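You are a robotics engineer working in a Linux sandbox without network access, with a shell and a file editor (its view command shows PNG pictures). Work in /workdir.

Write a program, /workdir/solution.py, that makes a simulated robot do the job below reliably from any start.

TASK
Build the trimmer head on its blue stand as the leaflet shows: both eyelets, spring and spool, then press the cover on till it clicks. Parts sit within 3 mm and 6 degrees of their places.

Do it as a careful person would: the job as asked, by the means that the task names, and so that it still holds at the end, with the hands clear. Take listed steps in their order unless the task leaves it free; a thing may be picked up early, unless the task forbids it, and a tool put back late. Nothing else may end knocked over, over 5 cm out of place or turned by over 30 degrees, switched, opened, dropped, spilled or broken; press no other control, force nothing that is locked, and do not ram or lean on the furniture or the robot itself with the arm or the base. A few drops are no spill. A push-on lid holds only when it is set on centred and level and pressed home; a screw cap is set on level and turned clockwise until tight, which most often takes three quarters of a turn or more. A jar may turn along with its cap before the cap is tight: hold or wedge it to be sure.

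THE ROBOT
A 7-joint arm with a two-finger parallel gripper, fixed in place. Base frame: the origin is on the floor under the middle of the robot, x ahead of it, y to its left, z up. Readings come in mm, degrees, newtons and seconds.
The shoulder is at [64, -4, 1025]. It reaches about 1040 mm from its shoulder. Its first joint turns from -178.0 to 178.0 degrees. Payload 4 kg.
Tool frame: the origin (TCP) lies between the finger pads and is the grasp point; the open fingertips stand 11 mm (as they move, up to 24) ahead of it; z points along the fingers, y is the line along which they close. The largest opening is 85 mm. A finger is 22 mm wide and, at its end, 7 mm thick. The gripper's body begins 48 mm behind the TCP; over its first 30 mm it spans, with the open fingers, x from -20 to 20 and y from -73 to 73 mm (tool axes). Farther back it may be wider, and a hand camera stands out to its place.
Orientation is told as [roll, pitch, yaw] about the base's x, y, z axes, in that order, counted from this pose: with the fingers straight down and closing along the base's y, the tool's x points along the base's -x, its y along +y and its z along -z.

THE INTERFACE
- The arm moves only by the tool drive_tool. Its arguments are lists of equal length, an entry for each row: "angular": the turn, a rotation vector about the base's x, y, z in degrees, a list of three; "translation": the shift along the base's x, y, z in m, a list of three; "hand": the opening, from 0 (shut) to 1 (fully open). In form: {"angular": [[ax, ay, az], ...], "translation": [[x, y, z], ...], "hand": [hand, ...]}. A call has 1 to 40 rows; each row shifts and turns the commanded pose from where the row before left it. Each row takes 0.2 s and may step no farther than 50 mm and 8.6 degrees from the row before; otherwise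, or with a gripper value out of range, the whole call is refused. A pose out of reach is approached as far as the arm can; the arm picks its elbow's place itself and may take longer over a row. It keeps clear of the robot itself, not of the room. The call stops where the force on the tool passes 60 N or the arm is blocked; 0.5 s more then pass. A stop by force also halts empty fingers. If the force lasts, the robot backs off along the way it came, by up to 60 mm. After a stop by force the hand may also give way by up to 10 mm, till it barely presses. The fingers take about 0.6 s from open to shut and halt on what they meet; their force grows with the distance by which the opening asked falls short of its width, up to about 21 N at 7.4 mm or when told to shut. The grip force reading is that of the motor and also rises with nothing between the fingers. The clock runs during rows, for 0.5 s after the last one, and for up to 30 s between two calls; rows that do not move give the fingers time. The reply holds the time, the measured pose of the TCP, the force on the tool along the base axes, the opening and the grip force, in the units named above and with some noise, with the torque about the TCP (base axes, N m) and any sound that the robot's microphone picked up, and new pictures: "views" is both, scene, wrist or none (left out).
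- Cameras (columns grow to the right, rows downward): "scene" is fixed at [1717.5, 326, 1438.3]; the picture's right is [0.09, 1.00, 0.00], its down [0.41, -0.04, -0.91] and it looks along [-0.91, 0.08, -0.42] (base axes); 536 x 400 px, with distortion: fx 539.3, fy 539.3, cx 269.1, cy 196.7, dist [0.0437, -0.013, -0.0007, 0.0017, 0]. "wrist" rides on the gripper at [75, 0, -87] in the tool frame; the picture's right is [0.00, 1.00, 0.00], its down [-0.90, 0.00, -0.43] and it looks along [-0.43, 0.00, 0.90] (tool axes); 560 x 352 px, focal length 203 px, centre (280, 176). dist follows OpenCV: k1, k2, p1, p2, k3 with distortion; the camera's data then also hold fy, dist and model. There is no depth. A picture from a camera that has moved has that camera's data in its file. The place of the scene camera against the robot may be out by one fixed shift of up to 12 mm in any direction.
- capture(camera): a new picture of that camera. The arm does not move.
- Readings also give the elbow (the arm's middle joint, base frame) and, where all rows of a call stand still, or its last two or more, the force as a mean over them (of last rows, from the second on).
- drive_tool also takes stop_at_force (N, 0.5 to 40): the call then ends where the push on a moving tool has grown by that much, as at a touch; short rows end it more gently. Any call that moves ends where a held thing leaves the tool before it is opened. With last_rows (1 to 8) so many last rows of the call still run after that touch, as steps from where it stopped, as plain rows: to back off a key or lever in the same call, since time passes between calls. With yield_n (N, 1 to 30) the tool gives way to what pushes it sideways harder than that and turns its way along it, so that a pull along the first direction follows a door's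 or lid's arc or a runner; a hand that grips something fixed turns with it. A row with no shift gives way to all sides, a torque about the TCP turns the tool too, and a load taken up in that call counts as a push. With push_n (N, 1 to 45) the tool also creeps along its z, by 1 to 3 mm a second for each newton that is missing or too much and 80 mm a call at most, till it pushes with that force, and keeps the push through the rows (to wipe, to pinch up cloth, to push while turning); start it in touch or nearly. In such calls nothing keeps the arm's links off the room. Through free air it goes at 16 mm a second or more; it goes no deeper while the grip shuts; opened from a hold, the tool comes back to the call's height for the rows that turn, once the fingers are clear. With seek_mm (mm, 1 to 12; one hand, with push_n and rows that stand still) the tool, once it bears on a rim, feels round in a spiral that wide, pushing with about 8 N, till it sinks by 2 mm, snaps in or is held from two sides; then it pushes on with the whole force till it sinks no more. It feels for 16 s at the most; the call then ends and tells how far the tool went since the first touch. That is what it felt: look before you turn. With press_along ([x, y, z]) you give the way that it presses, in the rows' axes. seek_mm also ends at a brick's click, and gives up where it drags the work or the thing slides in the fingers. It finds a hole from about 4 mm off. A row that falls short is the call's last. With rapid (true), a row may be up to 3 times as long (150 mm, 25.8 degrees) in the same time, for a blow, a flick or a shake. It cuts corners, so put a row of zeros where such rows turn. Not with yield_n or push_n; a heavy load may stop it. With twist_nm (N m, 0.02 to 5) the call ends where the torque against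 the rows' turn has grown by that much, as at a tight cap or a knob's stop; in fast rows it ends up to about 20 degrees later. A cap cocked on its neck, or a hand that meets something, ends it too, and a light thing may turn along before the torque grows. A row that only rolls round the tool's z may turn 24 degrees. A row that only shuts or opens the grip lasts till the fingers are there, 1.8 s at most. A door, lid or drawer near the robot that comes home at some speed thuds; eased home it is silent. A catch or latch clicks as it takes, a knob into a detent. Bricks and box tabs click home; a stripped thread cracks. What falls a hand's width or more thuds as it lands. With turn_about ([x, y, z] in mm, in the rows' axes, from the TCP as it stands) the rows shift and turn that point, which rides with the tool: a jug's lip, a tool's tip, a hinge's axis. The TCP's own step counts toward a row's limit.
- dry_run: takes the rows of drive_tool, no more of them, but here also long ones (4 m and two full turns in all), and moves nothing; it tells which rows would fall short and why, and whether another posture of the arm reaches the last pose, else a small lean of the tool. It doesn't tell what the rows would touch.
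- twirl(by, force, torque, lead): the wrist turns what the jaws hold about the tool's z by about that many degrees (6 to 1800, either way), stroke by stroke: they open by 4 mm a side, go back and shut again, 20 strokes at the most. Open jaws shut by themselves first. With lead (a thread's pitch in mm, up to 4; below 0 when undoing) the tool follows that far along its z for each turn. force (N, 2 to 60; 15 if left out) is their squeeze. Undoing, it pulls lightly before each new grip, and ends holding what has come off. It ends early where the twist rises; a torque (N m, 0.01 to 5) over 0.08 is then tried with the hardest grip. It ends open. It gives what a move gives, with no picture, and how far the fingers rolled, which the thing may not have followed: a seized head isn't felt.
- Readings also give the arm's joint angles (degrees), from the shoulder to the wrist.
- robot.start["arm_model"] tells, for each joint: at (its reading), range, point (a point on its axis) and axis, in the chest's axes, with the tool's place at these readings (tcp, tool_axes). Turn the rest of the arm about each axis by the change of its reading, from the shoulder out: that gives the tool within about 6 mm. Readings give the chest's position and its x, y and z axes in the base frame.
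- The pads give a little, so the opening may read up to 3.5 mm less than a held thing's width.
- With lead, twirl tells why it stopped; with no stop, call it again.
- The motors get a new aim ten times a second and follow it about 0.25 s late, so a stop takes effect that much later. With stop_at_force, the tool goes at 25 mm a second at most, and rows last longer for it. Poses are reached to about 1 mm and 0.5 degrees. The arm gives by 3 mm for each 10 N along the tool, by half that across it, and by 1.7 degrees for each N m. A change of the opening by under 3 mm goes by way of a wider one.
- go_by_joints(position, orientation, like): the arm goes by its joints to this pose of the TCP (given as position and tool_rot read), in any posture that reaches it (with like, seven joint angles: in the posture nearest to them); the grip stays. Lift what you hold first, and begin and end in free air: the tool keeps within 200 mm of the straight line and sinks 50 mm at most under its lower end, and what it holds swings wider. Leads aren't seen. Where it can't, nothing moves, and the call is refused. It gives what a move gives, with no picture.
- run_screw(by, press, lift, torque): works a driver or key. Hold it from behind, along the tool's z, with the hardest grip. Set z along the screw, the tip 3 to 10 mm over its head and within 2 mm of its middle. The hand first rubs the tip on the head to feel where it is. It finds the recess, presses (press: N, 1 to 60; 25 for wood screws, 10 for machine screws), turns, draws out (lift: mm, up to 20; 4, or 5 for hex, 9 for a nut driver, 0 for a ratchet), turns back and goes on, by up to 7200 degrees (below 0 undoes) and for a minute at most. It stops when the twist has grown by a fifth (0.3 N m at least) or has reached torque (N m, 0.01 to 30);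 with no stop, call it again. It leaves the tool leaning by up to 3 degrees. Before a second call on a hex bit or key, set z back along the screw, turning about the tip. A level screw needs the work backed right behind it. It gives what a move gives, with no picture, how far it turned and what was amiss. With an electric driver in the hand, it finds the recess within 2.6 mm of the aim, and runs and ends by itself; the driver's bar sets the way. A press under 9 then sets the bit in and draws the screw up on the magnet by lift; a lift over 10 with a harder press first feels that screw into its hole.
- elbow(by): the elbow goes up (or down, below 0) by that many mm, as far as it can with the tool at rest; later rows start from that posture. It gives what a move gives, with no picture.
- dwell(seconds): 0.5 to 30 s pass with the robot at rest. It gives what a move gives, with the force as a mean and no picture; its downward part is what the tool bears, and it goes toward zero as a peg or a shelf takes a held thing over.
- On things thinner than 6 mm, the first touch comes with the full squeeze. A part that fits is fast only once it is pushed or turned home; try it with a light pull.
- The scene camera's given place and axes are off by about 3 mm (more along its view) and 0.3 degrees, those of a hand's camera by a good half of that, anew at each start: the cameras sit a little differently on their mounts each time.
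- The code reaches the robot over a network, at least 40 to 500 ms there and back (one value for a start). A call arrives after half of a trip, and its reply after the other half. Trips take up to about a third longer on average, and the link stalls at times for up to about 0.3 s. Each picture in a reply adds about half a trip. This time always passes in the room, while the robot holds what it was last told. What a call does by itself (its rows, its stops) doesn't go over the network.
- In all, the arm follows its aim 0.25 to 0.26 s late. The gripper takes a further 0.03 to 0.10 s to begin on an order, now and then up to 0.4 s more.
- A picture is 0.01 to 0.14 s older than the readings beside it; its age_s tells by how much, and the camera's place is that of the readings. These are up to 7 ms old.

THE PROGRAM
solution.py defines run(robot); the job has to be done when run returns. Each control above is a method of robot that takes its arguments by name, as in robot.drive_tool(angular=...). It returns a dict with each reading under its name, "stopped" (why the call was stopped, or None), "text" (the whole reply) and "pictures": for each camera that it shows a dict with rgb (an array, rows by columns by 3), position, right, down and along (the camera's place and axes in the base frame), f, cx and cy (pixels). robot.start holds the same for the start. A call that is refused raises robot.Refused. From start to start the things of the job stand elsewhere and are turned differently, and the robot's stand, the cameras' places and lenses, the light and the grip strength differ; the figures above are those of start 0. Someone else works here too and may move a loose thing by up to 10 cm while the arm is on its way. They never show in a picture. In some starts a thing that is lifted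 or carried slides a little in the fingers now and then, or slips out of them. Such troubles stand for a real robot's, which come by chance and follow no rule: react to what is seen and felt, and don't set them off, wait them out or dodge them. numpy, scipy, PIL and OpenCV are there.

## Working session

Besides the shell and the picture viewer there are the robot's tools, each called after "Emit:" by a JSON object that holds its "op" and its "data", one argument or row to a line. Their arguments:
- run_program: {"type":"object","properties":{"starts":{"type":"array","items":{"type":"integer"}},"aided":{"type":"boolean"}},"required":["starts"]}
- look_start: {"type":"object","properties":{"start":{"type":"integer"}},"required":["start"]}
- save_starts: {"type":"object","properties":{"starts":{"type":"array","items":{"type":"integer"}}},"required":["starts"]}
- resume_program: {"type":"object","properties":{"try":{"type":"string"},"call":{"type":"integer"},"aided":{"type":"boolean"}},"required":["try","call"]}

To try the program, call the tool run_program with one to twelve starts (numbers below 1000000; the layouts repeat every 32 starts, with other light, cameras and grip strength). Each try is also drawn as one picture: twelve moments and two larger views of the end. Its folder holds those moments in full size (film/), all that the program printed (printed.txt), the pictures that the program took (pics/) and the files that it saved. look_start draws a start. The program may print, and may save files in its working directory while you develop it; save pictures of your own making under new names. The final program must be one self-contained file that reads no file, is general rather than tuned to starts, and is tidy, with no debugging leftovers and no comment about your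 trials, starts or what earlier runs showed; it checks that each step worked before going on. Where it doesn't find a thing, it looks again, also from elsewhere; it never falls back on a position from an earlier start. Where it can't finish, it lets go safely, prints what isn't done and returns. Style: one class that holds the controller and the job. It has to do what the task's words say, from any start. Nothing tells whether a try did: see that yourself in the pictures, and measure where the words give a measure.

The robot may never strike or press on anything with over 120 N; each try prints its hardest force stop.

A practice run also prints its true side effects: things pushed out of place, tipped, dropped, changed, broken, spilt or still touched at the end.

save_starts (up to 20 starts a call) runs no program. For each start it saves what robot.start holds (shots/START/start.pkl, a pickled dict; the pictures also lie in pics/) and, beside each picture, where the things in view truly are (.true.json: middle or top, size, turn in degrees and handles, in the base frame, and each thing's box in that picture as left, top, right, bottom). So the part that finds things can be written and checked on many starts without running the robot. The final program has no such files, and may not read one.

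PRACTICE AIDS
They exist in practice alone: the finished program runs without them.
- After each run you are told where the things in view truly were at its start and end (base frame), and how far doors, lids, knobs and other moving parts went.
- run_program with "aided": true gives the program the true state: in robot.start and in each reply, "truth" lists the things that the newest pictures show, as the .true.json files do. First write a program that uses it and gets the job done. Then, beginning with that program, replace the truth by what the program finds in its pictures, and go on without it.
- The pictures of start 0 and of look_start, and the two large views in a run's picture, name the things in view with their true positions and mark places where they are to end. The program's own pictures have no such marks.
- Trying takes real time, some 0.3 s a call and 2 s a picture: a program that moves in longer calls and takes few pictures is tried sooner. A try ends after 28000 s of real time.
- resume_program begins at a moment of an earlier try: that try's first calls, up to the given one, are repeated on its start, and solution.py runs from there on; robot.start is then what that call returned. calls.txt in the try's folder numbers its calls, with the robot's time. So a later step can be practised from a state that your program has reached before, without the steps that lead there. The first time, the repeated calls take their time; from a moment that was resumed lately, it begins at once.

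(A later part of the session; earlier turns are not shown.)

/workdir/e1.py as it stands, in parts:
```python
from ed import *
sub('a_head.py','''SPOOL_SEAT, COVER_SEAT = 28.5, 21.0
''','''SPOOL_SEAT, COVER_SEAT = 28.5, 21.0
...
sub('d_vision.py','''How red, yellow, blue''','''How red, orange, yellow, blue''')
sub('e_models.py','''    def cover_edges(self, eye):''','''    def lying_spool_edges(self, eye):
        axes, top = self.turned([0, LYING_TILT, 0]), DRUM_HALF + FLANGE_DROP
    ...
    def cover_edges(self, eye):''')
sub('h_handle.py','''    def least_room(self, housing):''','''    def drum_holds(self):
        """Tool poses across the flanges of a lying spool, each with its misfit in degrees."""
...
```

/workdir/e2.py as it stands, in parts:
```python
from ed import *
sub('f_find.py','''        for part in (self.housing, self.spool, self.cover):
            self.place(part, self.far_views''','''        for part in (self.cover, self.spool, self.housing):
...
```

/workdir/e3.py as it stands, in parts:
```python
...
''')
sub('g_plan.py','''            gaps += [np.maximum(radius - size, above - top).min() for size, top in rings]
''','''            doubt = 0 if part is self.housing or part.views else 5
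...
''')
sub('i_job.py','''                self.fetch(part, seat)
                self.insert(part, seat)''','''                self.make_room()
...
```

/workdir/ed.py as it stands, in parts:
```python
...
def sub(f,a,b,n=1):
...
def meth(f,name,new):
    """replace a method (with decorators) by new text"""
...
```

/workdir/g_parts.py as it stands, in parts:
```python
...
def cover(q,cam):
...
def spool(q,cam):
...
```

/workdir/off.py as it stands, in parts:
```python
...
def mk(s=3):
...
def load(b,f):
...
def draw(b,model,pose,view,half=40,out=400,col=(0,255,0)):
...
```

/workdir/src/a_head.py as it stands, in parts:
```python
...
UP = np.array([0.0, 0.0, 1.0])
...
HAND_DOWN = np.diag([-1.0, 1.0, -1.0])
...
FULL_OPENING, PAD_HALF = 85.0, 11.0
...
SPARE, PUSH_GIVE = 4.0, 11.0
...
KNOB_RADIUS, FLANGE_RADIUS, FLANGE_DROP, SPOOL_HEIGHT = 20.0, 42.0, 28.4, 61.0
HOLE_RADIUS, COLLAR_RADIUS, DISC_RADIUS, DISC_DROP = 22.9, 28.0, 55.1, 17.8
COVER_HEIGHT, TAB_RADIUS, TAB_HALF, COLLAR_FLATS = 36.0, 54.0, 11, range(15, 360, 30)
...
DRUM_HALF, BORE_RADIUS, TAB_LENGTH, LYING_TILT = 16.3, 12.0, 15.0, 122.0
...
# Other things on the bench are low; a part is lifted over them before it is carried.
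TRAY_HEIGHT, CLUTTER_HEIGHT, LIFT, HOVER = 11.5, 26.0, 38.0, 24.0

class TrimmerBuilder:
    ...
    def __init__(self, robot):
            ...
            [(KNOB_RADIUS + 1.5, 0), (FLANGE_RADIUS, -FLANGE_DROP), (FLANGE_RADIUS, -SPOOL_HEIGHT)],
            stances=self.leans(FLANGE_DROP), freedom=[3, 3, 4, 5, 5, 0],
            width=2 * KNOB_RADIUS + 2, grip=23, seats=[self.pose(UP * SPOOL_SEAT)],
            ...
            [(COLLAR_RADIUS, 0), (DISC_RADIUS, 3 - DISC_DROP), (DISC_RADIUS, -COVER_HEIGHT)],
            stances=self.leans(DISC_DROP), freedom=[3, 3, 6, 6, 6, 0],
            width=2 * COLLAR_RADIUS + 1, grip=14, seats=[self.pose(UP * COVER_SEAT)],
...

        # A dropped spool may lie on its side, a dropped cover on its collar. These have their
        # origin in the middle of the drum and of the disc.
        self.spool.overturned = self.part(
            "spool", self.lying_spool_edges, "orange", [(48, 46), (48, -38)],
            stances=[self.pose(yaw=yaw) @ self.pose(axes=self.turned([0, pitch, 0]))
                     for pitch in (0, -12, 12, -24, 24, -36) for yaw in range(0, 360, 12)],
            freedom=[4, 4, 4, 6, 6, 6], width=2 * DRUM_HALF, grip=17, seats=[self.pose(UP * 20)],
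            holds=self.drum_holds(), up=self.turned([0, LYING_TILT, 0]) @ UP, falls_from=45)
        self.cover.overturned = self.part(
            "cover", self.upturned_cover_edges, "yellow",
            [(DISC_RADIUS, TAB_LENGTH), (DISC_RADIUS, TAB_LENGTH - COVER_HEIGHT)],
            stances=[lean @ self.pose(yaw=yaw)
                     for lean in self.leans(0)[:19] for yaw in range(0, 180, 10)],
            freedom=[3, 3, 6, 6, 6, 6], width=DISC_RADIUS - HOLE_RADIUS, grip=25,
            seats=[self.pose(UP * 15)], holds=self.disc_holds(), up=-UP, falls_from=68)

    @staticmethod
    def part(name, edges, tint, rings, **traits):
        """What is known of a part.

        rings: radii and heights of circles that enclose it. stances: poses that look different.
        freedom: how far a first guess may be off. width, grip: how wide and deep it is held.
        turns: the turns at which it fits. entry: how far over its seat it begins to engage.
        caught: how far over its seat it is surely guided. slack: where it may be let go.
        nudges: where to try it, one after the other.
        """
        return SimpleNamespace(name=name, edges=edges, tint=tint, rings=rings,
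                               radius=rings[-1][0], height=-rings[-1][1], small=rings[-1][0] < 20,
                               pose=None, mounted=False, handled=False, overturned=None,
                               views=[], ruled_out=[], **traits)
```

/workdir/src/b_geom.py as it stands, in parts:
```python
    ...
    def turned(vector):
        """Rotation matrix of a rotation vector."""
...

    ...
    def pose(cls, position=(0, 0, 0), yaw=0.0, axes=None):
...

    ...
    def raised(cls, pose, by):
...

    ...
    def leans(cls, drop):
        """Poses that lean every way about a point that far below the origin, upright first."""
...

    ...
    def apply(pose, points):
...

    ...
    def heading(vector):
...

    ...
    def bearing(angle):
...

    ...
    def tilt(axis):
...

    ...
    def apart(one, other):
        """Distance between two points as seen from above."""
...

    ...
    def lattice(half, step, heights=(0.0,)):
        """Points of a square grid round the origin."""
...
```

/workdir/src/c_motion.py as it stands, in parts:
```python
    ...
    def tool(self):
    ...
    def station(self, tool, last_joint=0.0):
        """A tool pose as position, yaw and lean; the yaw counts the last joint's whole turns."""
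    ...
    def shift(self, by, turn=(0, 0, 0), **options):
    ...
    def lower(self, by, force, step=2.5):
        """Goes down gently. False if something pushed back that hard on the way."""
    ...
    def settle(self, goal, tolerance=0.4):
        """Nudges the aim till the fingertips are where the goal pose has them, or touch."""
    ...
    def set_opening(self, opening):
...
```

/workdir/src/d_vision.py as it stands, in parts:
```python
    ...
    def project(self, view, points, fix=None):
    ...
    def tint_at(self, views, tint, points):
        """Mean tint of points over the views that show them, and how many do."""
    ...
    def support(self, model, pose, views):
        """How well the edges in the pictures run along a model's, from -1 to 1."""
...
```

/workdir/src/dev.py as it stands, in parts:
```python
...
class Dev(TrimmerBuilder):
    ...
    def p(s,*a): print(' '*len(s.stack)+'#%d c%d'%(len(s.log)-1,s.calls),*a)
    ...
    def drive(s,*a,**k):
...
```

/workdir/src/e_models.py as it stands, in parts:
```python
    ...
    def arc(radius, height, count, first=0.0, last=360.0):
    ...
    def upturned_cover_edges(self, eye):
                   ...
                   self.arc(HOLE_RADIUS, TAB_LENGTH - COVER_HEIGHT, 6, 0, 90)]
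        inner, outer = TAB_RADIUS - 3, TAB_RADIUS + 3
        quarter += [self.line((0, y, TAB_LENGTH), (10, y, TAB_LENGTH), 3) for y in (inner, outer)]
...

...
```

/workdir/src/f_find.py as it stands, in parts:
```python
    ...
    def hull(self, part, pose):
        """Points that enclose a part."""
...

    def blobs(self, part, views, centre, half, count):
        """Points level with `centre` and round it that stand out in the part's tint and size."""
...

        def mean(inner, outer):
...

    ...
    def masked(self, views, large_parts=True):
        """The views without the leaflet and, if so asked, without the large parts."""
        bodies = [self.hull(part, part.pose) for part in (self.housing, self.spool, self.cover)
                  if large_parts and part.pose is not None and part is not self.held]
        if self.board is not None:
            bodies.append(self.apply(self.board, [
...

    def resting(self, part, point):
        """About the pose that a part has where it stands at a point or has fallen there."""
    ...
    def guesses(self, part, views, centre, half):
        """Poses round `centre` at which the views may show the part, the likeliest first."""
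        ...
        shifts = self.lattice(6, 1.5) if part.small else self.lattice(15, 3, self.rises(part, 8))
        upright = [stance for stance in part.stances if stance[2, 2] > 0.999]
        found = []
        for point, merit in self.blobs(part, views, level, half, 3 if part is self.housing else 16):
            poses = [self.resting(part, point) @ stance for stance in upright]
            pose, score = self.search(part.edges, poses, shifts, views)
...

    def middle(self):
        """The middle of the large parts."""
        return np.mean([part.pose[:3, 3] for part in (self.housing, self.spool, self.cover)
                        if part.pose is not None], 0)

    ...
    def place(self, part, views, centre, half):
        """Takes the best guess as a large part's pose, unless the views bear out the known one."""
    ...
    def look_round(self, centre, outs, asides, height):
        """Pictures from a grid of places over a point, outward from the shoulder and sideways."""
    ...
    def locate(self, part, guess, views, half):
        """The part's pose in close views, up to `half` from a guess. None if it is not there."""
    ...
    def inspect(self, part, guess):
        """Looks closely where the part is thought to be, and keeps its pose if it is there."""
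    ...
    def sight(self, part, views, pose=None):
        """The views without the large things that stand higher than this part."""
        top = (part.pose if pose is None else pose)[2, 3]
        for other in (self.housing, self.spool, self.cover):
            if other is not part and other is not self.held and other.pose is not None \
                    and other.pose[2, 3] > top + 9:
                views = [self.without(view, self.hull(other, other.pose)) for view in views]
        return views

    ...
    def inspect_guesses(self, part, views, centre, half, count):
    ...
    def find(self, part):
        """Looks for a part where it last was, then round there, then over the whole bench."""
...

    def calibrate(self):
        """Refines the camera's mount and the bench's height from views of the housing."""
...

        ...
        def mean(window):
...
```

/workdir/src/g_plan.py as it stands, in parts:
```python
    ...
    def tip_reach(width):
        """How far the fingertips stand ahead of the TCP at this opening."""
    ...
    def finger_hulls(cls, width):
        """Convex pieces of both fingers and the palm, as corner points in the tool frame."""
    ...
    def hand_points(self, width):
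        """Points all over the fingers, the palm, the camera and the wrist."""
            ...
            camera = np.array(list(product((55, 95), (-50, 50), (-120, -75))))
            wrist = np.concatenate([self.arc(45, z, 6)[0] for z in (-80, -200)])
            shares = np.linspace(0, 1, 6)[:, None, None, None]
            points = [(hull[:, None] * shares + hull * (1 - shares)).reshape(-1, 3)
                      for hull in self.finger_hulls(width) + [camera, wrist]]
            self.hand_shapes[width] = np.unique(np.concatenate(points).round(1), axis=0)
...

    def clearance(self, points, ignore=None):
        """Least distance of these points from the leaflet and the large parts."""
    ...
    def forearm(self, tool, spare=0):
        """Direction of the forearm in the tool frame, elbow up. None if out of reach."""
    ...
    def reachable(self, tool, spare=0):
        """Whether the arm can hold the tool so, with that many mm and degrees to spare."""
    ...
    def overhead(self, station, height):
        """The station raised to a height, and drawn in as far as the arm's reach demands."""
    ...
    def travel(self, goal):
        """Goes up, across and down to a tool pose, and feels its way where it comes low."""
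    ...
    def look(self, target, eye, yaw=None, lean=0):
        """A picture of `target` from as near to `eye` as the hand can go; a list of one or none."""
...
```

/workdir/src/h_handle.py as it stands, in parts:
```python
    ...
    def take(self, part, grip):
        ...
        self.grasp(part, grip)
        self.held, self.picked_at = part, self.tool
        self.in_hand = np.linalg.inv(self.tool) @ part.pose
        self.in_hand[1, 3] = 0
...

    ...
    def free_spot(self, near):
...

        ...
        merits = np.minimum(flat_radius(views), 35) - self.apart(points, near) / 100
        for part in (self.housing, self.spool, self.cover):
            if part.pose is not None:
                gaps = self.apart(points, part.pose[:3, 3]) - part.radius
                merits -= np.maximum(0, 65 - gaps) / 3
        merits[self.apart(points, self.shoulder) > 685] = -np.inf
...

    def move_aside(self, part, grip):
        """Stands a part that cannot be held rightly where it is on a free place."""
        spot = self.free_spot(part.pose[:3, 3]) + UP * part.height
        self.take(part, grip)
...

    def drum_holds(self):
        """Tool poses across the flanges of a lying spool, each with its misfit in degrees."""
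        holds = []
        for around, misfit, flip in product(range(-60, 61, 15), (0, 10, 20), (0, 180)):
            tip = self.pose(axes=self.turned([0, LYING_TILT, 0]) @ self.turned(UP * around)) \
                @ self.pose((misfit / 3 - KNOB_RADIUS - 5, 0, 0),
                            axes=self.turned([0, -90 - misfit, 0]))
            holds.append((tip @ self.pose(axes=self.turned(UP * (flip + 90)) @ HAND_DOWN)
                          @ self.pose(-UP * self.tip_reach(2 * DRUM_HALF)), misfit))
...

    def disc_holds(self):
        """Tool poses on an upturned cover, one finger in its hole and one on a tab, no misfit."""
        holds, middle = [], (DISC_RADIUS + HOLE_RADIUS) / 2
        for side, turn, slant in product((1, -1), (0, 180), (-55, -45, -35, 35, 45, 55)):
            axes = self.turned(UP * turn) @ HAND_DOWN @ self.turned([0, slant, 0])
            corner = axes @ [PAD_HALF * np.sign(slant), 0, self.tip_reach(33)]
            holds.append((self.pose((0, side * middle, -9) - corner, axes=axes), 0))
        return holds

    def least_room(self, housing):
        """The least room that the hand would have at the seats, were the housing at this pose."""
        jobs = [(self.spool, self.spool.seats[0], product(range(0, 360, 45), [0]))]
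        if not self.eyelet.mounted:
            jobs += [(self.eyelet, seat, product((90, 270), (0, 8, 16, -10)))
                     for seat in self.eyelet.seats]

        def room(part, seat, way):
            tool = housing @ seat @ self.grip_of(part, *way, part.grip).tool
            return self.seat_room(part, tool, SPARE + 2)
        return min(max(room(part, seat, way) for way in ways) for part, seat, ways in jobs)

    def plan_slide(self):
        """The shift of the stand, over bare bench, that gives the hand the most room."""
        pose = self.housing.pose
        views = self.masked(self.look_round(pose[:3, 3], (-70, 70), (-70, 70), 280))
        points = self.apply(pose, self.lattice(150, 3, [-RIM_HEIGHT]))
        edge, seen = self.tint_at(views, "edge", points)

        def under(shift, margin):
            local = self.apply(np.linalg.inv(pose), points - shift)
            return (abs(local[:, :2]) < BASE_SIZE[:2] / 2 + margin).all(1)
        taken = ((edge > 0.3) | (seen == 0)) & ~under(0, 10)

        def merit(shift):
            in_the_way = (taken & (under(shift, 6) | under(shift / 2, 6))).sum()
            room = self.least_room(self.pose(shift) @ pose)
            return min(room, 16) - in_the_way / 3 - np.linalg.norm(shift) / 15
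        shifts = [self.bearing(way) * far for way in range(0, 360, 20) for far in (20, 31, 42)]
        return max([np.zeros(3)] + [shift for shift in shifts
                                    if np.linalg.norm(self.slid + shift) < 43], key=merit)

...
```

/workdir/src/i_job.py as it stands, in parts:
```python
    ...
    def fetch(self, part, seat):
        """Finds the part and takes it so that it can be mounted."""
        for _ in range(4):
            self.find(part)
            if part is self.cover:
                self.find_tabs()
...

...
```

```bash
cd /workdir && cat t.py off.py src/dev.py src/exp5.py build.sh ed.py; ls runs | tail -40 | tr '\n' ' '
```

```text
from off import *
ims=[]
for s,name in((1,'spool'),(2,'spool'),(6,'spool'),(8,'spool'),(4,'cover'),(9,'cover')):
    b=mk(s); L=load(b,f'runs/019_start{s}/log.pkl'); part=getattr(b,name); F=part.overturned
    l=L[-1]; b.bench=l['bench']; b.board=l['board']; b.camera_fix=l['fix']; b.housing.pose=l['poses']['housing']
    if name=='cover': b.spool.pose=l['poses']['spool']
    else: b.cover.pose=l['poses']['cover']
    idx=[i for i,l in enumerate(L) if l['name'].endswith('survey')]; 
    g=np.split(idx,np.flatnonzero(np.diff(idx)>1)+1)[2 if name=='cover' else 1]
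    T=[t for i in g for t in L[i]['truth'] if name in t['name']][0]; c=np.array(T['centre'])
    t0=time.time(); G=b.guesses(F,[L[i]['v'] for i in g],b.housing.pose[:3,3],400)
    print(s,name,T['tilt'],c,[(x[:3,3]-c).round() for x in G[:3]],'%.0fs'%(time.time()-t0))
    C=[]
    for l in L[g[0]:]:
        tt=[t for t in l['truth'] if name in t['name']]
        if not tt or np.linalg.norm(tt[0]['centre']-c)>3: continue
        d=np.linalg.norm(l['v'].camera[:3,3]-c); px=b.project(l['v'],c)
        if 80<px[0]<480 and 40<px[1]<220: C.append((d,l['v']))
    C.sort(key=lambda x:x[0]); V=[C[0][1]]+[v for d,v in C if np.linalg.norm(v.camera[:3,3]-C[0][1].camera[:3,3])>40][:1]
    t0=time.time(); P=b.locate(F,G[0],V,16); U=b.locate(part,b.resting(part,G[0][:3,3]),V,16)
    print('   dist',round(C[0][0]),P is not None and (P[:3,3]-c,round(b.tilt(P[:3,:3]@F.up)),round(b.support(F.edges,P,V),2)),U is not None and round(b.support(part.edges,U,V),2),'%.0fs'%(time.time()-t0))
    ims.append(draw(b,F.edges,P if P is not None else G[0],V[0],half=203*75/C[0][0],out=400))
cv2.imwrite('v/a.png',np.vstack([np.hstack(ims[:3]),np.hstack(ims[3:])]))
import pickle,glob,types,numpy as np,cv2,time
src=''.join(open(f).read() for f in sorted(glob.glob('/workdir/src/[a-k]_*.py')))
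exec(compile(src,'core','exec'))
np.set_printoptions(precision=2,suppress=True,linewidth=170)
def mk(s=3):
    r=types.SimpleNamespace(start=pickle.load(open(f'/workdir/shots/{s}/start.pkl','rb'))); return TrimmerBuilder(r)
def load(b,f):
    L=pickle.load(open(f,'rb'))
    for l in L:
        if l['pic']['rgb'].ndim<3: l['pic']['rgb']=cv2.imdecode(l['pic']['rgb'],1)
    for l in L: l['v']=b.view_of(l['pic'],l['tool'],l['w'])
    return L
def draw(b,model,pose,view,half=40,out=400,col=(0,255,0)):
    u,v=b.project(view,pose[:3,3]); s=out/(2*half); M=np.array([[s,0,out/2-u*s],[0,s,out/2-v*s]])
    im=cv2.warpAffine(np.clip(view.image[...,::-1],0,255).astype('u1'),M,(out,out),flags=cv2.INTER_CUBIC)
    _,px,_=b.outline(model,pose,view)
    for p in px[b.in_clear(view,px)]@M[:,:2].T+M[:,2]: cv2.circle(im,tuple(np.round(p).astype(int).tolist()),1,col,-1)
    return im


import pickle, time, traceback
np.set_printoptions(precision=1, suppress=True, linewidth=200)
class Dev(TrimmerBuilder):
    def __init__(s,robot):
        s.log=[]; s.stack=['top']; s.T={}; s.calls=0; s.maxf=0; s.seen=None
        super().__init__(robot)
    def snap(s,*a,**k):
        v=super().snap(*a,**k)
        s.log.append(dict(name='/'.join(s.stack[-3:]),pic={k:v for k,v in s.reading['pictures']['wrist'].items()},tool=s.tool,w=s.width,fix=s.camera_fix.copy(),t=s.reading['clock'],truth=s.reading.get('truth'),
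            held=s.held and s.held.name,in_hand=s.in_hand,bench=s.bench,board=s.board,poses={p.name:p.pose for p in(s.housing,s.eyelet,s.spring,s.spool,s.cover)}))
        return v
    def save(s):
        for l in s.log: l['pic']['rgb']=cv2.imencode('.jpg',l['pic']['rgb'],[cv2.IMWRITE_JPEG_QUALITY,98,cv2.IMWRITE_JPEG_SAMPLING_FACTOR,cv2.IMWRITE_JPEG_SAMPLING_FACTOR_444])[1]
        pickle.dump(s.log,open('log.pkl','wb'))
    def p(s,*a): print(' '*len(s.stack)+'#%d c%d'%(len(s.log)-1,s.calls),*a)
    def extra(s):
        l=s.reading; return ' | '.join(x for x in l['text'].split('\n') if x.split(':')[0] not in('clock','position','tool_rot','ft_force','torque','gripper_width','finger_force','joint angles','elbow','chest position','chest axes','mean force','truth') and not x.startswith(('joints allow','picture','wrist')))[:160]
    def say(s,t=''):
        l=s.reading; s.p(t,np.array(l['position']),'F',l['ft_force'],'w',l['gripper_width'],s.extra())
    def drive(s,*a,**k):
        s.calls+=1
        try: r=super().drive(*a,**k)
        except RuntimeError: s.say('LOST'); raise
        e=s.tool[:3,3]-s.aim[:3]; s.j3=max(getattr(s,'j3',0),abs(s.reading['joint angles'][2])*(len(s.log)>0)); s.maxf=max(s.maxf,np.linalg.norm(s.reading['ft_force'])*(not s.latched))
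        if not r or 'heard' in s.reading['text'] or 'click' in s.reading['text']: s.say('stop' if not r else 'heard')
        elif np.linalg.norm(e)>7 and np.linalg.norm(s.reading['ft_force'])<4: s.say('OFF %s j %s'%(e,s.reading['joint angles']))
        return r
    def err(s,name,pose):
        T=[t for t in (s.reading.get('truth') or []) if name.replace('housing','stand') in t['name'] and 'centre' in t]
        o='%s y%.1f t%.1f'%(pose[:3,3],s.heading(pose[:3,0]),s.tilt(pose[:3,2]))
        if T:
            mid=s.apply(pose,-UP*dict(housing=36,eyelet=9,spring=11,spool=30.5,cover=18)[name]); t=min(T,key=lambda t:np.linalg.norm(t['centre']-mid))
            o+=' ERR %s yaw %.1f tilt%s'%(mid-t['centre'],s.wrapped(s.heading(pose[:3,0])-t['yaw'],180),t['tilt'])
        return o
    def support(s,model,pose,views):
        r=super().support(model,pose,views); n=model.__name__[:-6]
        if n!='board': s.lastsup=r,s.err(n,pose)
        if s.stack[-1]=='recognise': s.rec.append((r,n,pose))
        elif n=='board' or s.stack[-1]=='calibrate': s.mins.append(round(float(r),2))
        elif s.stack[-1]!='is_seated': s.p(s.stack[-1],n,'sup %.2f'%r,s.err(n,pose))
        return r
    mins=[]
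    def recognise(s,*a):
        s.rec=[]; s.stack.append('recognise')
        try: r=super().recognise(*a)
        finally: s.stack.pop()
        x,n,pose=max(s.rec,key=lambda q:q[0])
        if s.stack[-1]!='calibrate': s.p(s.stack[-1],n,'sup %.2f'%x,s.err(n,pose))
        return r
    def search(s,model,*a):
        r=super().search(model,*a)
        if s.stack[-1] in('take',): s.p('last',model.__name__[:-6],'%.2f'%r[1],r[0][:3,3])
        return r
    def keep(s,part,pose,views):
        if not views: s.p('placed',part.name,s.err(part.name,pose))
        super().keep(part,pose,views)
    def tab_turn(s,*a):
        r=super().tab_turn(*a); s.p('tabs %.1f %.2f'%r); return r
    def release(s):
        s.p('release',s.err(s.held.name,s.tool@s.in_hand),'F',s.reading['ft_force'],'rel',s.apply(np.linalg.inv(s.housing.pose)@s.tool,s.in_hand[:3,3])); super().release()
    def attempt(s,*a):
        s.fails=getattr(s,'fails',0)
        return super().attempt(*a)
    def let_go(s):
        s.fails+=1
        if s.fails>MAXFAIL: raise SystemError('too many')
        super().let_go()
MAXFAIL=5
def traced(n):
    f=getattr(Dev,n)
    def g(s,*a,**k):
        s.stack.append(n)
        if n=='take': s.p('take',a[0].name,'slant %.0f'%s.tilt(-a[1].tool[:3,2]),'turn %.0f'%s.heading(-a[1].tool[:3,0]),'d%.0f'%a[1].depth,a[1].mounts,s.err(a[0].name,a[0].pose))
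        if n in('survey','look_round','move_aside','insert','set_down'): s.p(n)
        try: r=f(s,*a,**k)
        finally: s.stack.pop()
        if n=='plan_slide': s.p('slide',r,'room %.0f -> %.0f'%(s.least_room(s.housing.pose),s.least_room(s.pose(r)@s.housing.pose)))
        if n=='calibrate': s.p('cal',s.camera_fix,s.err('housing',s.housing.pose),'board',s.board is not None,s.mins); s.mins.clear()
        if n=='take': s.p('held w',s.width,s.in_hand[:3,3],s.err(a[0].name,a[0].pose))
        if n=='check_grip': s.p('hover w',s.width,s.in_hand[:3,3],s.err(a[0].name,s.tool@s.in_hand))
        if n=='is_seated' and s.seen!=(len(s.log),a[0].name,a[1][0,3]): s.p('seated',a[0].name,r,'%.2f'%s.lastsup[0],s.lastsup[1] if r else ''); s.seen=(len(s.log),a[0].name,a[1][0,3])
        return r
    setattr(Dev,n,g)
for n in 'survey look_round inspect calibrate find_tabs take set_down free_spot move_aside plan_slide check_grip check_housing insert is_seated close_head find_board'.split(): traced(n)
def run(robot):
    b=Dev(robot); t=time.time()
    import io,contextlib
    f=io.StringIO()
    try:
        with contextlib.redirect_stdout(f): b.build()
    except SystemError: print('GAVE UP')
    finally:
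        b.save(); open('trace.txt','w').write(f.getvalue())
        print(' '.join(l for l in f.getvalue().split('\n') if l[:1].isupper() and not l.startswith('Done')), 'done',f.getvalue().count('Done:'),'calls',b.calls,'pics',len(b.log),'real %.0f j3 %.0f F %.0f'%(time.time()-t,b.j3,b.maxf))

# practice only: open the fingers once near the housing, to exercise the recovery
_tr=Dev.travel
def tr(s,goal):
    p=s.held
    if s.stack[-1]=='insert' and not p.small and p.name not in s.T:
        s.T[p.name]=1
        rng=np.random.default_rng(int(abs(s.robot.start['position'][0]*10+s.housing.pose[0,3]*10))+len(p.name)*ord(p.name[0]))
        off=float(rng.choice([0,8,20,40,70])); way=s.bearing(s.heading(s.tool[:3,3]-goal[:3,3]))
        _tr(s,s.pose(way*off)@goal); s.p('DROP',p.name,off)
        s.opening=85.; s.drive(rest=4); s.lose_part()
    _tr(s,goal)
Dev.travel=tr
MAXFAIL=7
#!/bin/sh
cd /workdir; cat src/[a-k]_*.py "$@" > solution.py
import re
def sub(f,a,b,n=1):
    f='/workdir/src/'+f; s=open(f).read(); assert s.count(a)>=1,(f,a); open(f,'w').write(s.replace(a,b) if n==0 else s.replace(a,b,n))
def meth(f,name,new):
    """replace a method (with decorators) by new text"""
    f='/workdir/src/'+f; s=open(f).read()
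    m=re.search(r'(    @\w+\n)*    def '+name+r'\(.*?(?=\n    (@|def |# ---)|\Z)',s,re.S); assert m,(f,name)
    open(f,'w').write(s[:m.start()]+new.lstrip('\n')+s[m.end():])
018_start14 018_start3 019_start1 019_start10 019_start15 019_start2 019_start4 019_start6 019_start8 019_start9 020_start100 020_start101 020_start102 020_start103 020_start104 020_start105 020_start106 020_start111 020_start96 020_start97 020_start98 020_start99 024_start101 024_start105 024_start129 024_start162 024_start168 024_start171 025_start105 025_start129 025_start133 025_start142 025_start162 025_start163 025_start168 025_start171 025_start173 025_start202 025_start204 025_start228 
```

```bash
cd /workdir && cat > t.py <<'E'
from off import *
ims=[]
for s,name in((1,'spool'),(2,'spool'),(6,'spool'),(8,'spool'),(4,'cover'),(9,'cover')):
    b=mk(s); L=load(b,f'runs/019_start{s}/log.pkl'); part=getattr(b,name); F=part.overturned
    l=L[-1]; b.bench=l['bench']; b.board=l['board']; b.camera_fix=l['fix']; b.housing.pose=l['poses']['housing']
    if name=='cover': b.spool.pose=l['poses']['spool']
    else: b.cover.pose=l['poses']['cover']
    idx=[i for i,l in enumerate(L) if l['name'].endswith('survey')]; 
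    for g in np.split(idx,np.flatnonzero(np.diff(idx)>1)+1):
        T=[t for i in g for t in L[i]['truth'] if name in t['name']]
        if T and T[0]['tilt']>60: break
    T=T[0]; c=np.array(T['centre'])
    t0=time.time(); G=b.guesses(F,[L[i]['v'] for i in g],b.housing.pose[:3,3],400)
    print(s,name,T,[(x[:3,3]-c).round() for x in G[:3]],'%.0fs'%(time.time()-t0))
    C=[]
    for l in L[g[0]:]:
        tt=[t for t in l['truth'] if name in t['name']]
        if not tt or np.linalg.norm(tt[0]['centre']-c)>3: continue
        d=np.linalg.norm(l['v'].camera[:3,3]-c); px=b.project(l['v'],c)
        if 80<px[0]<480 and 40<px[1]<220: C.append((d,l['v']))
    C.sort(key=lambda x:x[0]); V=[C[0][1]]+[v for d,v in C if np.linalg.norm(v.camera[:3,3]-C[0][1].camera[:3,3])>40][:1]
    g0=G[0] if G else b.resting(F,c)
    t0=time.time(); P=b.locate(F,g0,V,16); U=b.locate(part,b.resting(part,g0[:3,3]),V,16)
    print('   dist',round(C[0][0]),P is not None and (P[:3,3]-c,round(b.tilt(P[:3,:3]@F.up)),round(b.support(F.edges,P,V),2)),U is not None and round(b.support(part.edges,U,V),2),'%.0fs'%(time.time()-t0))
    ims.append(draw(b,F.edges,P if P is not None else g0,V[0],half=203*75/C[0][0],out=400))
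cv2.imwrite('v/a.png',np.vstack([np.hstack(ims[:3]),np.hstack(ims[3:])]))
E
python t.py
```

```text
1 spool {'name': 'line spool', 'centre': [438.0, 294.0, 835.0], 'size': [84.0, 84.0, 62.0], 'yaw': 104.0, 'tilt': 140, 'foot_top_z': [774.0, 896.0]} [array([-6.,  3.,  1.]), array([-5.,  3.,  1.])] 3s
   dist 200 (array([-7.13,  4.76, 10.57]), 143, np.float64(0.68)) False 18s
2 spool {'name': 'line spool', 'centre': [504.0, 279.0, 836.0], 'size': [84.0, 84.0, 62.0], 'yaw': 66.0, 'tilt': 121, 'foot_top_z': [773.0, 899.0]} [array([-12.,   5.,   8.])] 1s
   dist 224 (array([-11.75,   5.17,   5.99]), 123, np.float64(0.71)) False 15s
6 spool {'name': 'line spool', 'centre': [568.0, 140.0, 846.0], 'size': [84.0, 84.0, 62.0], 'yaw': -131.0, 'tilt': 90, 'foot_top_z': [796.0, 896.0]} [] 22s
   dist 391 (array([ 10.76, -10.99,  -1.36]), 90, np.float64(0.63)) False 15s
8 spool {'name': 'line spool', 'centre': [541.0, 338.0, 833.0], 'size': [84.0, 84.0, 62.0], 'yaw': 173.0, 'tilt': 127, 'foot_top_z': [773.0, 893.0]} [array([ 5., 11., 11.]), array([-355.,  475.,   -1.])] 5s
   dist 407 (array([ 4.78, 12.9 ,  6.91]), 127, np.float64(0.64)) False 15s
4 cover {'name': 'head cover', 'centre': [598.0, 182.0, 828.0], 'size': [110.0, 110.0, 36.0], 'yaw': 48.0, 'tilt': 167, 'foot_top_z': [798.0, 858.0]} [array([ 1., -1., -5.])] 11s
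   dist 148 (array([0.72, 0.42, 2.75]), 167, np.float64(0.8)) 0.61 39s
9 cover {'name': 'head cover', 'centre': [597.0, 295.0, 822.0], 'size': [110.0, 110.0, 36.0], 'yaw': 114.0, 'tilt': 180, 'foot_top_z': [804.0, 840.0]} [array([-2., -3.,  5.])] 8s
   dist 147 (array([ 0.22, -0.98,  2.99]), 179, np.float64(0.74)) 0.56 35s
```

View /workdir/v/a.png

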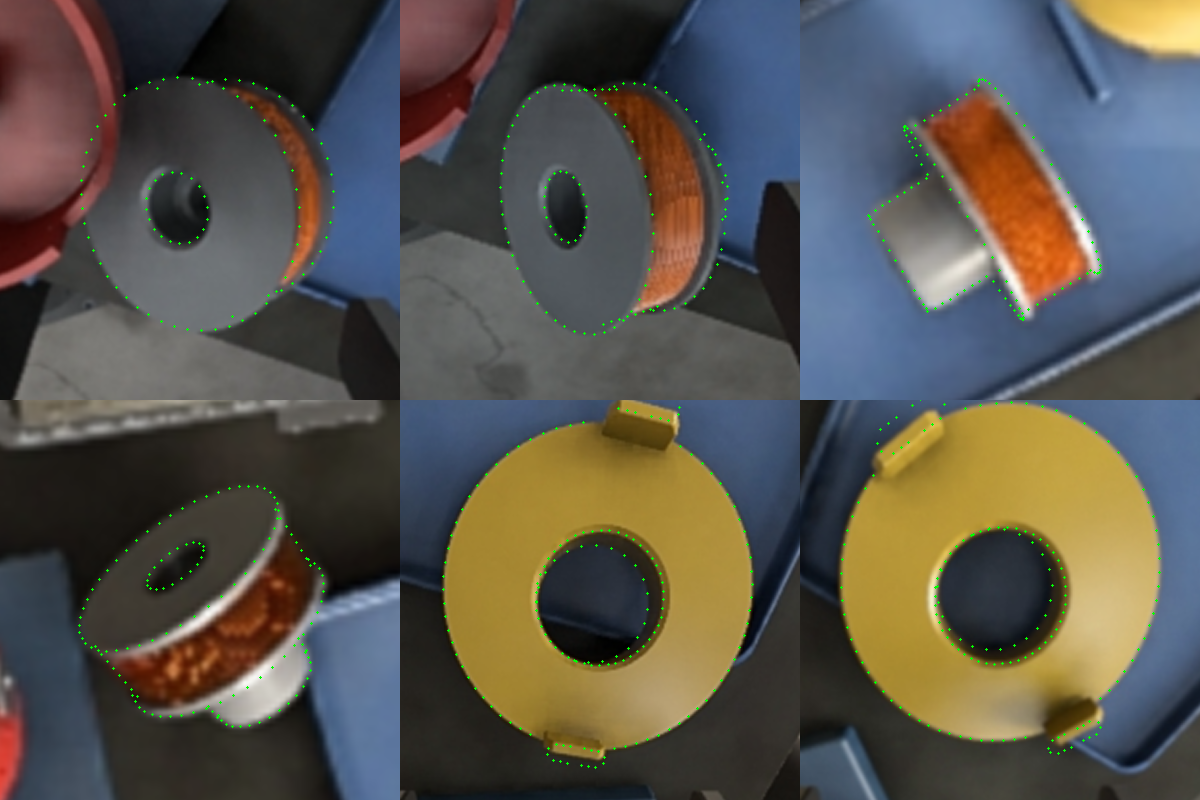

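```bash
cd /workdir && cat > /tmp/p.py <<'E'
import sys; sys.path.insert(0,'/workdir')
from ed import *
sub('a_head.py','''            stances=self.leans(FLANGE_DROP), freedom=[3, 3, 4, 5, 5, 0],''','''            stances=self.leans(FLANGE_DROP), usual=1, freedom=[3, 3, 4, 5, 5, 0],''')
sub('a_head.py','''            stances=self.leans(DISC_DROP), freedom=[3, 3, 6, 6, 6, 0],''','''            stances=self.leans(DISC_DROP), usual=1, freedom=[3, 3, 6, 6, 6, 0],''')
s=open('/workdir/src/a_head.py').read()
i=s.index('        # A dropped spool may lie')
s=s[:i]+'''        # A dropped spool may lie on its side, a dropped cover on its collar. These have their
        # origin in the middle of the drum and of the disc.
        self.spool.overturned = self.part(
            "spool", self.lying_spool_edges, "orange", [(48, 46), (48, -38)],
            stances=[self.pose(yaw=yaw) @ self.pose(axes=self.turned([0, pitch, 0]))
                     for pitch in (0, -30, -15, 12, 24) for yaw in range(0, 360, 12)],
            usual=60, freedom=[4, 4, 4, 6, 6, 6], width=2 * DRUM_HALF, grip=17,
            seats=[self.pose(UP * 20)], holds=self.drum_holds(),
            up=self.turned([0, LYING_TILT, 0]) @ UP, falls_from=42)
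        self.cover.overturned = self.part(
            "cover", self.upturned_cover_edges, "yellow",
            [(DISC_RADIUS, TAB_LENGTH), (DISC_RADIUS, TAB_LENGTH - COVER_HEIGHT)],
            stances=[lean @ self.pose(yaw=yaw)
                     for lean in self.leans(0)[:19] for yaw in range(0, 180, 12)],
            usual=1, freedom=[3, 3, 6, 6, 6, 6], width=DISC_RADIUS - HOLE_RADIUS, grip=25,
            seats=[self.pose(UP * 15)], holds=self.disc_holds(), up=-UP, falls_from=68)

    @staticmethod
    def part(name, edges, tint, rings, usual=None, **traits):
        """What is known of a part.

        rings: radii and heights of circles that enclose it.
        stances: poses that look different; a first guess tries only the `usual` first ones.
        freedom: how far a first guess may be off. width, grip: how wide and deep it is held.
        turns: the turns at which it fits. entry: how far over its seat it begins to engage.
        caught: how far over its seat it is surely guided. slack: where it may be let go.
        nudges: where to try it, one after the other.
        holds: where the tool can take it overturned. up: the way that should point up.
        falls_from: a tilt from which it falls upright.
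        """
        return SimpleNamespace(name=name, edges=edges, tint=tint, rings=rings, usual=usual,
                               radius=rings[-1][0], height=-rings[-1][1], small=rings[-1][0] < 20,
                               pose=None, mounted=False, handled=False, overturned=None,
                               views=[], ruled_out=[], **traits)
'''
open('/workdir/src/a_head.py','w').write(s)
sub('e_models.py',"inner, outer = TAB_RADIUS - 3, TAB_RADIUS + 3","inner, outer = TAB_RADIUS - 3.5, TAB_RADIUS + 1")
sub('f_find.py','''    def blobs(self''','''    def large_parts(self, but=None):
        """The large parts that stand at a known place, but for one."""
        parts = (self.housing, self.spool, self.cover, self.spool.overturned, self.cover.overturned)
        return [part for part in parts if part.pose is not None and part is not self.held
                and part.name != (but and but.name)]

    def blobs(self''')
sub('f_find.py','''        bodies = [self.hull(part, part.pose) for part in (self.housing, self.spool, self.cover)
                  if large_parts and part.pose is not None and part is not self.held]
''','''        bodies = [self.hull(part, part.pose) for part in self.large_parts() if large_parts]
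''')
sub('f_find.py','''        upright = [stance for stance in part.stances if stance[2, 2] > 0.999]
''','')
sub('f_find.py',"for stance in upright]","for stance in part.stances[:part.usual]]")
sub('f_find.py','''        return np.mean([part.pose[:3, 3] for part in (self.housing, self.spool, self.cover)
                        if part.pose is not None], 0)''','''        return np.mean([part.pose[:3, 3] for part in self.large_parts()], 0)''')
sub('f_find.py','''        for other in (self.housing, self.spool, self.cover):
            if other is not part and other is not self.held and other.pose is not None \\
                    and other.pose[2, 3] > top + 9:
''','''        for other in self.large_parts(but=part):
            if other.pose[2, 3] > top + 9:
''')
sub('f_find.py','''    def calibrate(self):''','''    def is_overturned(self, part):
        """Whether a large part lies overturned; if so, notes how it lies."""
        lying = part.overturned
        lying.pose = None
        self.place(lying, self.far_views, self.shoulder, 1000)
        if lying.pose is not None and self.inspect(lying, lying.pose):
            views = self.sight(lying, lying.views)
            upright = self.locate(part, self.resting(part, lying.pose[:3, 3]), lying.views, 16)
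            if upright is None or self.support(part.edges, upright, views) \\
                    < self.support(lying.edges, lying.pose, views):
                part.pose = None
                return True
        lying.pose = None
        return False

    def calibrate(self):''')
sub('g_plan.py','''            wrist = np.concatenate([self.arc(45, z, 6)[0] for z in (-80, -200)])
''','''            wrist = [np.concatenate([self.arc(45, z, 6)[0] for z in ends])
                     for ends in ((-80, -200), (-200, -360))]
''')
sub('g_plan.py',"self.finger_hulls(width) + [camera, wrist]]","self.finger_hulls(width) + [camera] + wrist]")
sub('g_plan.py','''        for part in (self.housing, self.spool, self.cover):
            if part.pose is None or part is ignore or part is self.held:
                continue
''','''        for part in self.large_parts(but=ignore):
''')
sub('h_handle.py',"self.held, self.picked_at = part, self.tool\n","self.held, self.picked_at, part.handled = part, self.tool, True\n")
meth('h_handle.py','free_spot','''
    def free_spot(self, part):
        """A flat, empty place on the tray, well within reach and confirmed by a close look."""
        views = self.look_round(self.middle(), (-90, 40), (70, -70), 240)
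        for other in (self.spool, self.cover):
            if other.overturned.pose is None:
                self.place(other, views, self.middle(), 400)
        points = np.append(self.middle()[:2], self.bench + 4) + self.lattice(300, 3)
        side = round(len(points) ** 0.5)

        def flat_radius(views):
            views = self.masked(views)
            flat = (self.tint_at(views, "blue", points)[0] > 0.25) \\
                & (self.tint_at(views, "edge", points)[0] < 0.3) \\
                & (self.apart(points, self.housing.pose[:3, 3]) > 100)
            flat = np.uint8(flat).reshape(side, side)
            return 3 * cv2.distanceTransform(flat, cv2.DIST_L2, 3).ravel()
        merits = np.minimum(flat_radius(views), part.radius + 24) \\
            - self.apart(points, part.pose[:3, 3]) / 100
        for other in self.large_parts(but=part):
            gaps = self.apart(points, other.pose[:3, 3]) - other.radius
            merits -= np.maximum(0, part.radius + 54 - gaps) / 3
        merits[self.apart(points, self.shoulder) > 685] = -np.inf
        for _ in range(5):
            best = merits.argmax()
            spot = points[best]
            if flat_radius(self.look(spot, spot + UP * 170))[best] > 20:
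                return spot
            merits[self.apart(points, spot) < 30] = -np.inf
        raise RuntimeError("there is no free place on the tray")
''')
sub('h_handle.py',"self.free_spot(part.pose[:3, 3]) + UP","self.free_spot(part) + UP")
meth('h_handle.py','drum_holds','''
    def drum_holds(self):
        """Tool poses across the flanges of a lying spool, beside its knob."""
        back = self.pose(-UP * (KNOB_RADIUS + 5 + self.tip_reach(2 * DRUM_HALF)))
        return [self.pose(axes=self.turned([0, LYING_TILT, 0]) @ self.turned(UP * around)
                          @ self.turned([0, 90, 0]) @ self.turned(UP * flip)) @ back
                for around in range(-60, 61, 15) for flip in (90, 270)]
''')
meth('h_handle.py','disc_holds','''
    def disc_holds(self):
        """Slanted tool poses on an upturned cover, one finger in its hole and one on a tab."""
        holds, middle = [], (DISC_RADIUS + HOLE_RADIUS) / 2
        for side, turn, slant in product((1, -1), (0, 180), (-55, -45, -35, 35, 45, 55)):
            axes = self.turned(UP * turn) @ HAND_DOWN @ self.turned([0, slant, 0])
            corner = axes @ [-PAD_HALF * np.sign(slant), 0, self.tip_reach(33)]
            holds.append(self.pose((0, side * middle, -9) - corner, axes=axes))
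        return holds

    def plan_turn(self, lying, spot, opening):
        """Tool poses at which to take an overturned part and to let it fall upright on a spot."""
        def cost(tool):
            way = [self.raised(tool @ self.pose(-UP * back), rise)
                   for back in (0, RETREAT) for rise in (0, 120)]
            if not all(self.reachable(pose, SPARE) for pose in way):
                return np.inf
            points = np.concatenate([self.apply(pose, self.hand_points(opening)) for pose in way])
            room = min(self.clearance(points, ignore=lying), points[:, 2].min() - self.bench - 4)
            return np.inf if room < 2 else max(0, 20 - room) / 4 + self.tilt(-tool[:3, 2]) / 30 \\
                + abs(self.heading(self.forearm(tool))) / 100

        best = None, np.inf
        for hold in lying.holds:
            start, up = lying.pose @ hold, HAND_DOWN @ hold[:3, :3].T @ lying.up
            lean = self.bearing(self.heading(up) - 90) * (self.tilt(up) - lying.falls_from)
            for yaw in range(0, 360, 20) if cost(start) < best[1] else ():
                end = self.pose(yaw=yaw) @ self.pose(axes=self.turned(lean) @ HAND_DOWN)
                end[:3, 3] = spot + UP * 48 + self.bearing(self.heading(end[:3, 2])) * 30 \\
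                    - (end @ np.linalg.inv(hold))[:3, 3]
                best = min(best, ((start, end), cost(start) + cost(end)), key=lambda way: way[1])
        if best[0] is None:
            raise RuntimeError(f"the hand cannot get at the overturned {lying.name}")
        return best[0]

    def turn_over(self, part):
        """Takes an overturned part, stands it on its edge and lets it tip onto its foot."""
        lying, back = part.overturned, self.pose(-UP * RETREAT)
        spot, opening = self.free_spot(lying), round(lying.width + 22)
        start, end = self.plan_turn(lying, spot, opening)
        self.set_opening(opening)
        self.travel(start @ back)
        self.settle(start @ back, 0.8)
        if self.drive(self.aim + np.r_[start[:3, 2] * RETREAT, 0, 0, 0], step=3, stop_at_force=6):
            self.set_opening(0)
        if abs(self.width - lying.width) > 8:
            self.set_opening(opening)
            self.shift(-start[:3, 2] * RETREAT, step=5)
            raise RuntimeError(f"the fingers did not close on the overturned {part.name}")
        self.held, self.picked_at = lying, self.tool
        self.in_hand = np.linalg.inv(self.tool) @ lying.pose
        self.shift(UP * LIFT, step=10)
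        self.travel(self.raised(end, LIFT))
        self.lower(LIFT + 25, 3, step=2)
        self.held, lying.pose, part.pose = None, None, self.resting(part, spot)
        self.set_opening(opening)
        self.shift(-end[:3, 2] * RETREAT, step=3)
        self.drive(self.overhead(self.aim, self.aim[2] + 60), step=10)
''')
sub('a_head.py',"TRAY_HEIGHT, CLUTTER_HEIGHT, LIFT, HOVER = 11.5, 26.0, 38.0, 24.0","TRAY_HEIGHT, CLUTTER_HEIGHT, LIFT, HOVER, RETREAT = 11.5, 26.0, 38.0, 24.0, 55.0")
sub('i_job.py','''        for _ in range(4):
            self.find(part)
''','''        if part.handled and part.overturned and self.is_overturned(part):
            self.turn_over(part)
        for _ in range(4):
            self.find(part)
''')
sub('dev.py',"if name.replace('housing','stand') in","if name.replace('housing','stand').split('_')[-1] in")
sub('dev.py',"spool=30.5,cover=18)[name])","spool=30.5,cover=18).get(name,0))")
sub('dev.py',"'survey look_round","'turn_over plan_turn is_overturned survey look_round")
sub('dev.py',"        if n=='take': s.p('held w'","""        if n=='is_overturned': s.p('overturned',r)
        if n=='plan_turn': s.p('turn',a[1],s.station(r[0]),s.station(r[1]))
        if n=='take': s.p('held w'""")
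sub('dev.py',"'insert','set_down')","'insert','set_down','turn_over')")
E
python /tmp/p.py && cat > t.py <<'E'
from off import *
for s,name in((1,'spool'),(2,'spool'),(6,'spool'),(8,'spool'),(4,'cover'),(9,'cover')):
    b=mk(s); L=load(b,f'runs/019_start{s}/log.pkl'); part=getattr(b,name); F=part.overturned
    l=L[-1]; b.bench=l['bench']; b.board=l['board']; b.camera_fix=l['fix']; b.housing.pose=l['poses']['housing']
    if name=='cover': b.spool.pose=l['poses']['spool']
    else: b.cover.pose=l['poses']['cover']
    home=[l['poses'][name] for l in L if l['poses'][name] is not None][0][:3,3]
    idx=[i for i,l in enumerate(L) if l['name'].endswith('survey')]; 
    for g in np.split(idx,np.flatnonzero(np.diff(idx)>1)+1):
        T=[t for i in g for t in L[i]['truth'] if name in t['name']]
        if T and T[0]['tilt']>60: break
    T=T[0]; c=np.array(T['centre'])
    t0=time.time(); G=b.guesses(F,[L[i]['v'] for i in g],b.shoulder,1000)
    print(s,name,T['tilt'],c,[(x[:3,3]-c).round() for x in G[:3]],'%.0fs'%(time.time()-t0))
    C=[]
    for l in L[g[0]:]:
        tt=[t for t in l['truth'] if name in t['name']]
        if not tt or np.linalg.norm(tt[0]['centre']-c)>3: continue
        d=np.linalg.norm(l['v'].camera[:3,3]-c); px=b.project(l['v'],c)
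        if 80<px[0]<480 and 40<px[1]<220: C.append((d,l['v']))
    C.sort(key=lambda x:x[0]); V=[C[0][1]]+[v for d,v in C if np.linalg.norm(v.camera[:3,3]-C[0][1].camera[:3,3])>40][:1]
    g0=G[0] if G else b.resting(F,c)
    t0=time.time(); P=b.locate(F,g0,V,16)
    print('   dist',round(C[0][0]),P is not None and (P[:3,3]-c,round(b.tilt(P[:3,:3]@F.up)),round(b.support(F.edges,P,V),2)),'%.0fs'%(time.time()-t0))
    F.pose=P; F.views=V; t0=time.time()
    try:
        a,e=b.plan_turn(F,np.append(home[:2],b.bench+4),round(F.width+22))
        ih=np.linalg.inv(a)@P
        print('   ',b.station(a),b.station(e),'up',b.tilt((e@ih)[:3,:3]@F.up),(e@ih)[:3,3],home,'%.0fs'%(time.time()-t0))
    except RuntimeError as x: print(x)
b=mk(1)
for h in b.cover.overturned.holds[:6]: print(b.apply(h,[(11,0,b.tip_reach(33)),(-11,0,b.tip_reach(33))]).round(1).tolist())
for h in b.spool.overturned.holds[8:10]: print(h, b.spool.overturned.up)
E
python t.py
```

```text
1 spool 140 [438. 294. 835.] [array([ 616., -309.,   -3.]), array([-953.,  411.,   -3.]), array([-7.,  3.,  1.])] 13s
   dist 200 (array([ 627.47, -317.15,   -3.63]), 122, np.float64(0.49)) 7s
the hand cannot get at the overturned spool
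2 spool 121 [504. 279. 836.] [array([-12.,   7.,   8.])] 11s
   dist 224 (array([-11.74,   5.15,   5.99]), 123, np.float64(0.7)) 9s
    [ 509.84  263.77  882.87 -130.09   25.26   21.79    0.  ] [ 607.    295.79  884.5  -140.    -36.77  -30.85    0.  ] up 42.00000000000001 [630.38 267.92 851.74] [611.1  290.9  861.42] 0s
6 spool 90 [568. 140. 846.] [array([ 10., -11.,   2.]), array([ 448., -218.,  -10.]), array([ 72., 611.,  -2.])] 26s
   dist 391 (array([ 10.65, -11.  ,  -3.32]), 90, np.float64(0.62)) 10s
    [ 578.79  129.05  891.63 -130.6    -0.05    0.16    0.  ] [ 564.1   197.72  884.86 -180.     48.      0.      0.  ] up 42.0 [564.1 234.1 852.1] [564.1  204.1  866.56] 0s
8 spool 127 [541. 338. 833.] [array([ 6., 12.,  7.]), array([ 484., -336.,   -1.])] 25s
   dist 407 (array([ 4.89, 13.53,  4.79]), 127, np.float64(0.63)) 10s
    [ 542.17  322.27  876.86 -194.36   36.75   -4.67    0.  ] [ 573.9   235.89  884.64 -140.    -36.77  -30.85    0.  ] up 41.99999999999999 [597.28 208.02 851.89] [578.   231.   862.54] 0s
4 cover 167 [598. 182. 828.] [array([-1.,  1., -1.])] 1s
   dist 148 (array([0.68, 0.56, 2.62]), 167, np.float64(0.86)) 24s
    [ 566.76  198.83  854.42 -317.01   40.37  -22.84    0.  ] [ 809.04  -39.03  854.54 -240.    -58.02  -33.5     0.  ] up 68.0 [851.8  -35.08 851.95] [836.8   -9.1  833.81] 0s
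9 cover 180 [597. 295. 822.] [array([-3., -1.,  5.])] 1s
   dist 147 (array([ 0.23, -1.24,  2.88]), 178, np.float64(0.81)) 24s
    [ 636.88  299.4   840.58 -247.87   43.41   17.13    0.  ] [ 859.19  154.14  854.66 -220.    -43.07  -51.32    0.  ] up 68.0 [847.88 112.72 852.07] [824.9  132.   838.57] 1s
[[0.0, 39.0, -9.0], [12.6, 39.0, 9.0]]
[[0.0, 39.0, -9.0], [15.6, 39.0, 6.6]]
[[0.0, 39.0, -9.0], [18.0, 39.0, 3.6]]
[[-18.0, 39.0, 3.6], [0.0, 39.0, -9.0]]
[[-15.6, 39.0, 6.6], [0.0, 39.0, -9.0]]
[[-12.6, 39.0, 9.0], [0.0, 39.0, -9.0]]
[[-0.    0.85 -0.53 25.94]
 [ 1.    0.    0.    0.  ]
 [ 0.   -0.53 -0.85 41.51]
 [ 0.    0.    0.    1.  ]] [ 0.85  0.   -0.53]
[[ 0.   -0.85 -0.53 25.94]
 [-1.   -0.    0.    0.  ]
 [-0.    0.53 -0.85 41.51]
 [ 0.    0.    0.    1.  ]] [ 0.85  0.   -0.53]
```

```bash
cd /workdir && cat runs/025_start*/trace.txt | grep -E "inspect (spool|cover) sup" | awk '{print $4,$6}' | sort | awk '{a[$1]=a[$1]" "$2} END{for(k in a) print k,a[k]}'
cat > /tmp/p.py <<'E'
import sys; sys.path.insert(0,'/workdir')
from ed import *
meth('f_find.py','is_overturned','''
    def is_overturned(self, part):
        """Whether the pictures show a large part overturned rather than upright."""
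        lying, upright = part.overturned, 0.55
        lying.pose = None
        if part.pose is not None and self.inspect(part, part.pose):
            upright = max(upright, self.support(part.edges, part.pose, self.sight(part, part.views)))
        if upright < 0.72 and self.inspect_guesses(lying, self.far_views, self.middle(), 450, 3) \\
                and self.support(lying.edges, lying.pose, self.sight(lying, lying.views)) > upright:
            part.pose = None
        else:
            lying.pose = None
        return lying.pose is not None
''')
E
python /tmp/p.py; ./build.sh src/dev.py src/exp5.py; python -c "import ast;ast.parse(open('solution.py').read())"; awk 'length>100' src/[a-k]_*.py
```

```text
spool  0.70 0.73 0.74 0.77 0.77 0.78 0.78 0.79 0.79 0.79 0.79 0.81 0.82 0.83 0.84
cover  0.13 0.79 0.83 0.83 0.84 0.85 0.85 0.85 0.85 0.85 0.85 0.88 0.88 0.88 0.88 0.90 0.90 0.90 0.90 0.91 0.92 0.93 0.94 0.94 0.94 0.95
            upright = max(upright, self.support(part.edges, part.pose, self.sight(part, part.views)))
```

```bash
cd /workdir && cat > /tmp/p.py <<'E'
import sys; sys.path.insert(0,'/workdir')
from ed import *
meth('f_find.py','is_overturned','''
    def is_overturned(self, part):
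        """Whether the pictures show a large part overturned rather than upright."""
        def merit(form):
            return self.support(form.edges, form.pose, self.sight(form, form.views))
        lying, upright = part.overturned, 0.55
        lying.pose = None
        if part.pose is not None and self.inspect(part, part.pose):
            upright = max(upright, merit(part))
        if upright < 0.72 and self.inspect_guesses(lying, self.far_views, self.middle(), 450, 3) \\
                and merit(lying) > upright:
            part.pose = None
        else:
            lying.pose = None
        return lying.pose is not None
''')
E
python /tmp/p.py; ./build.sh src/dev.py src/exp5.py; python -c "import ast;ast.parse(open('solution.py').read())"; awk 'length>100' src/[a-k]_*.py
```

```text
(no output)
```

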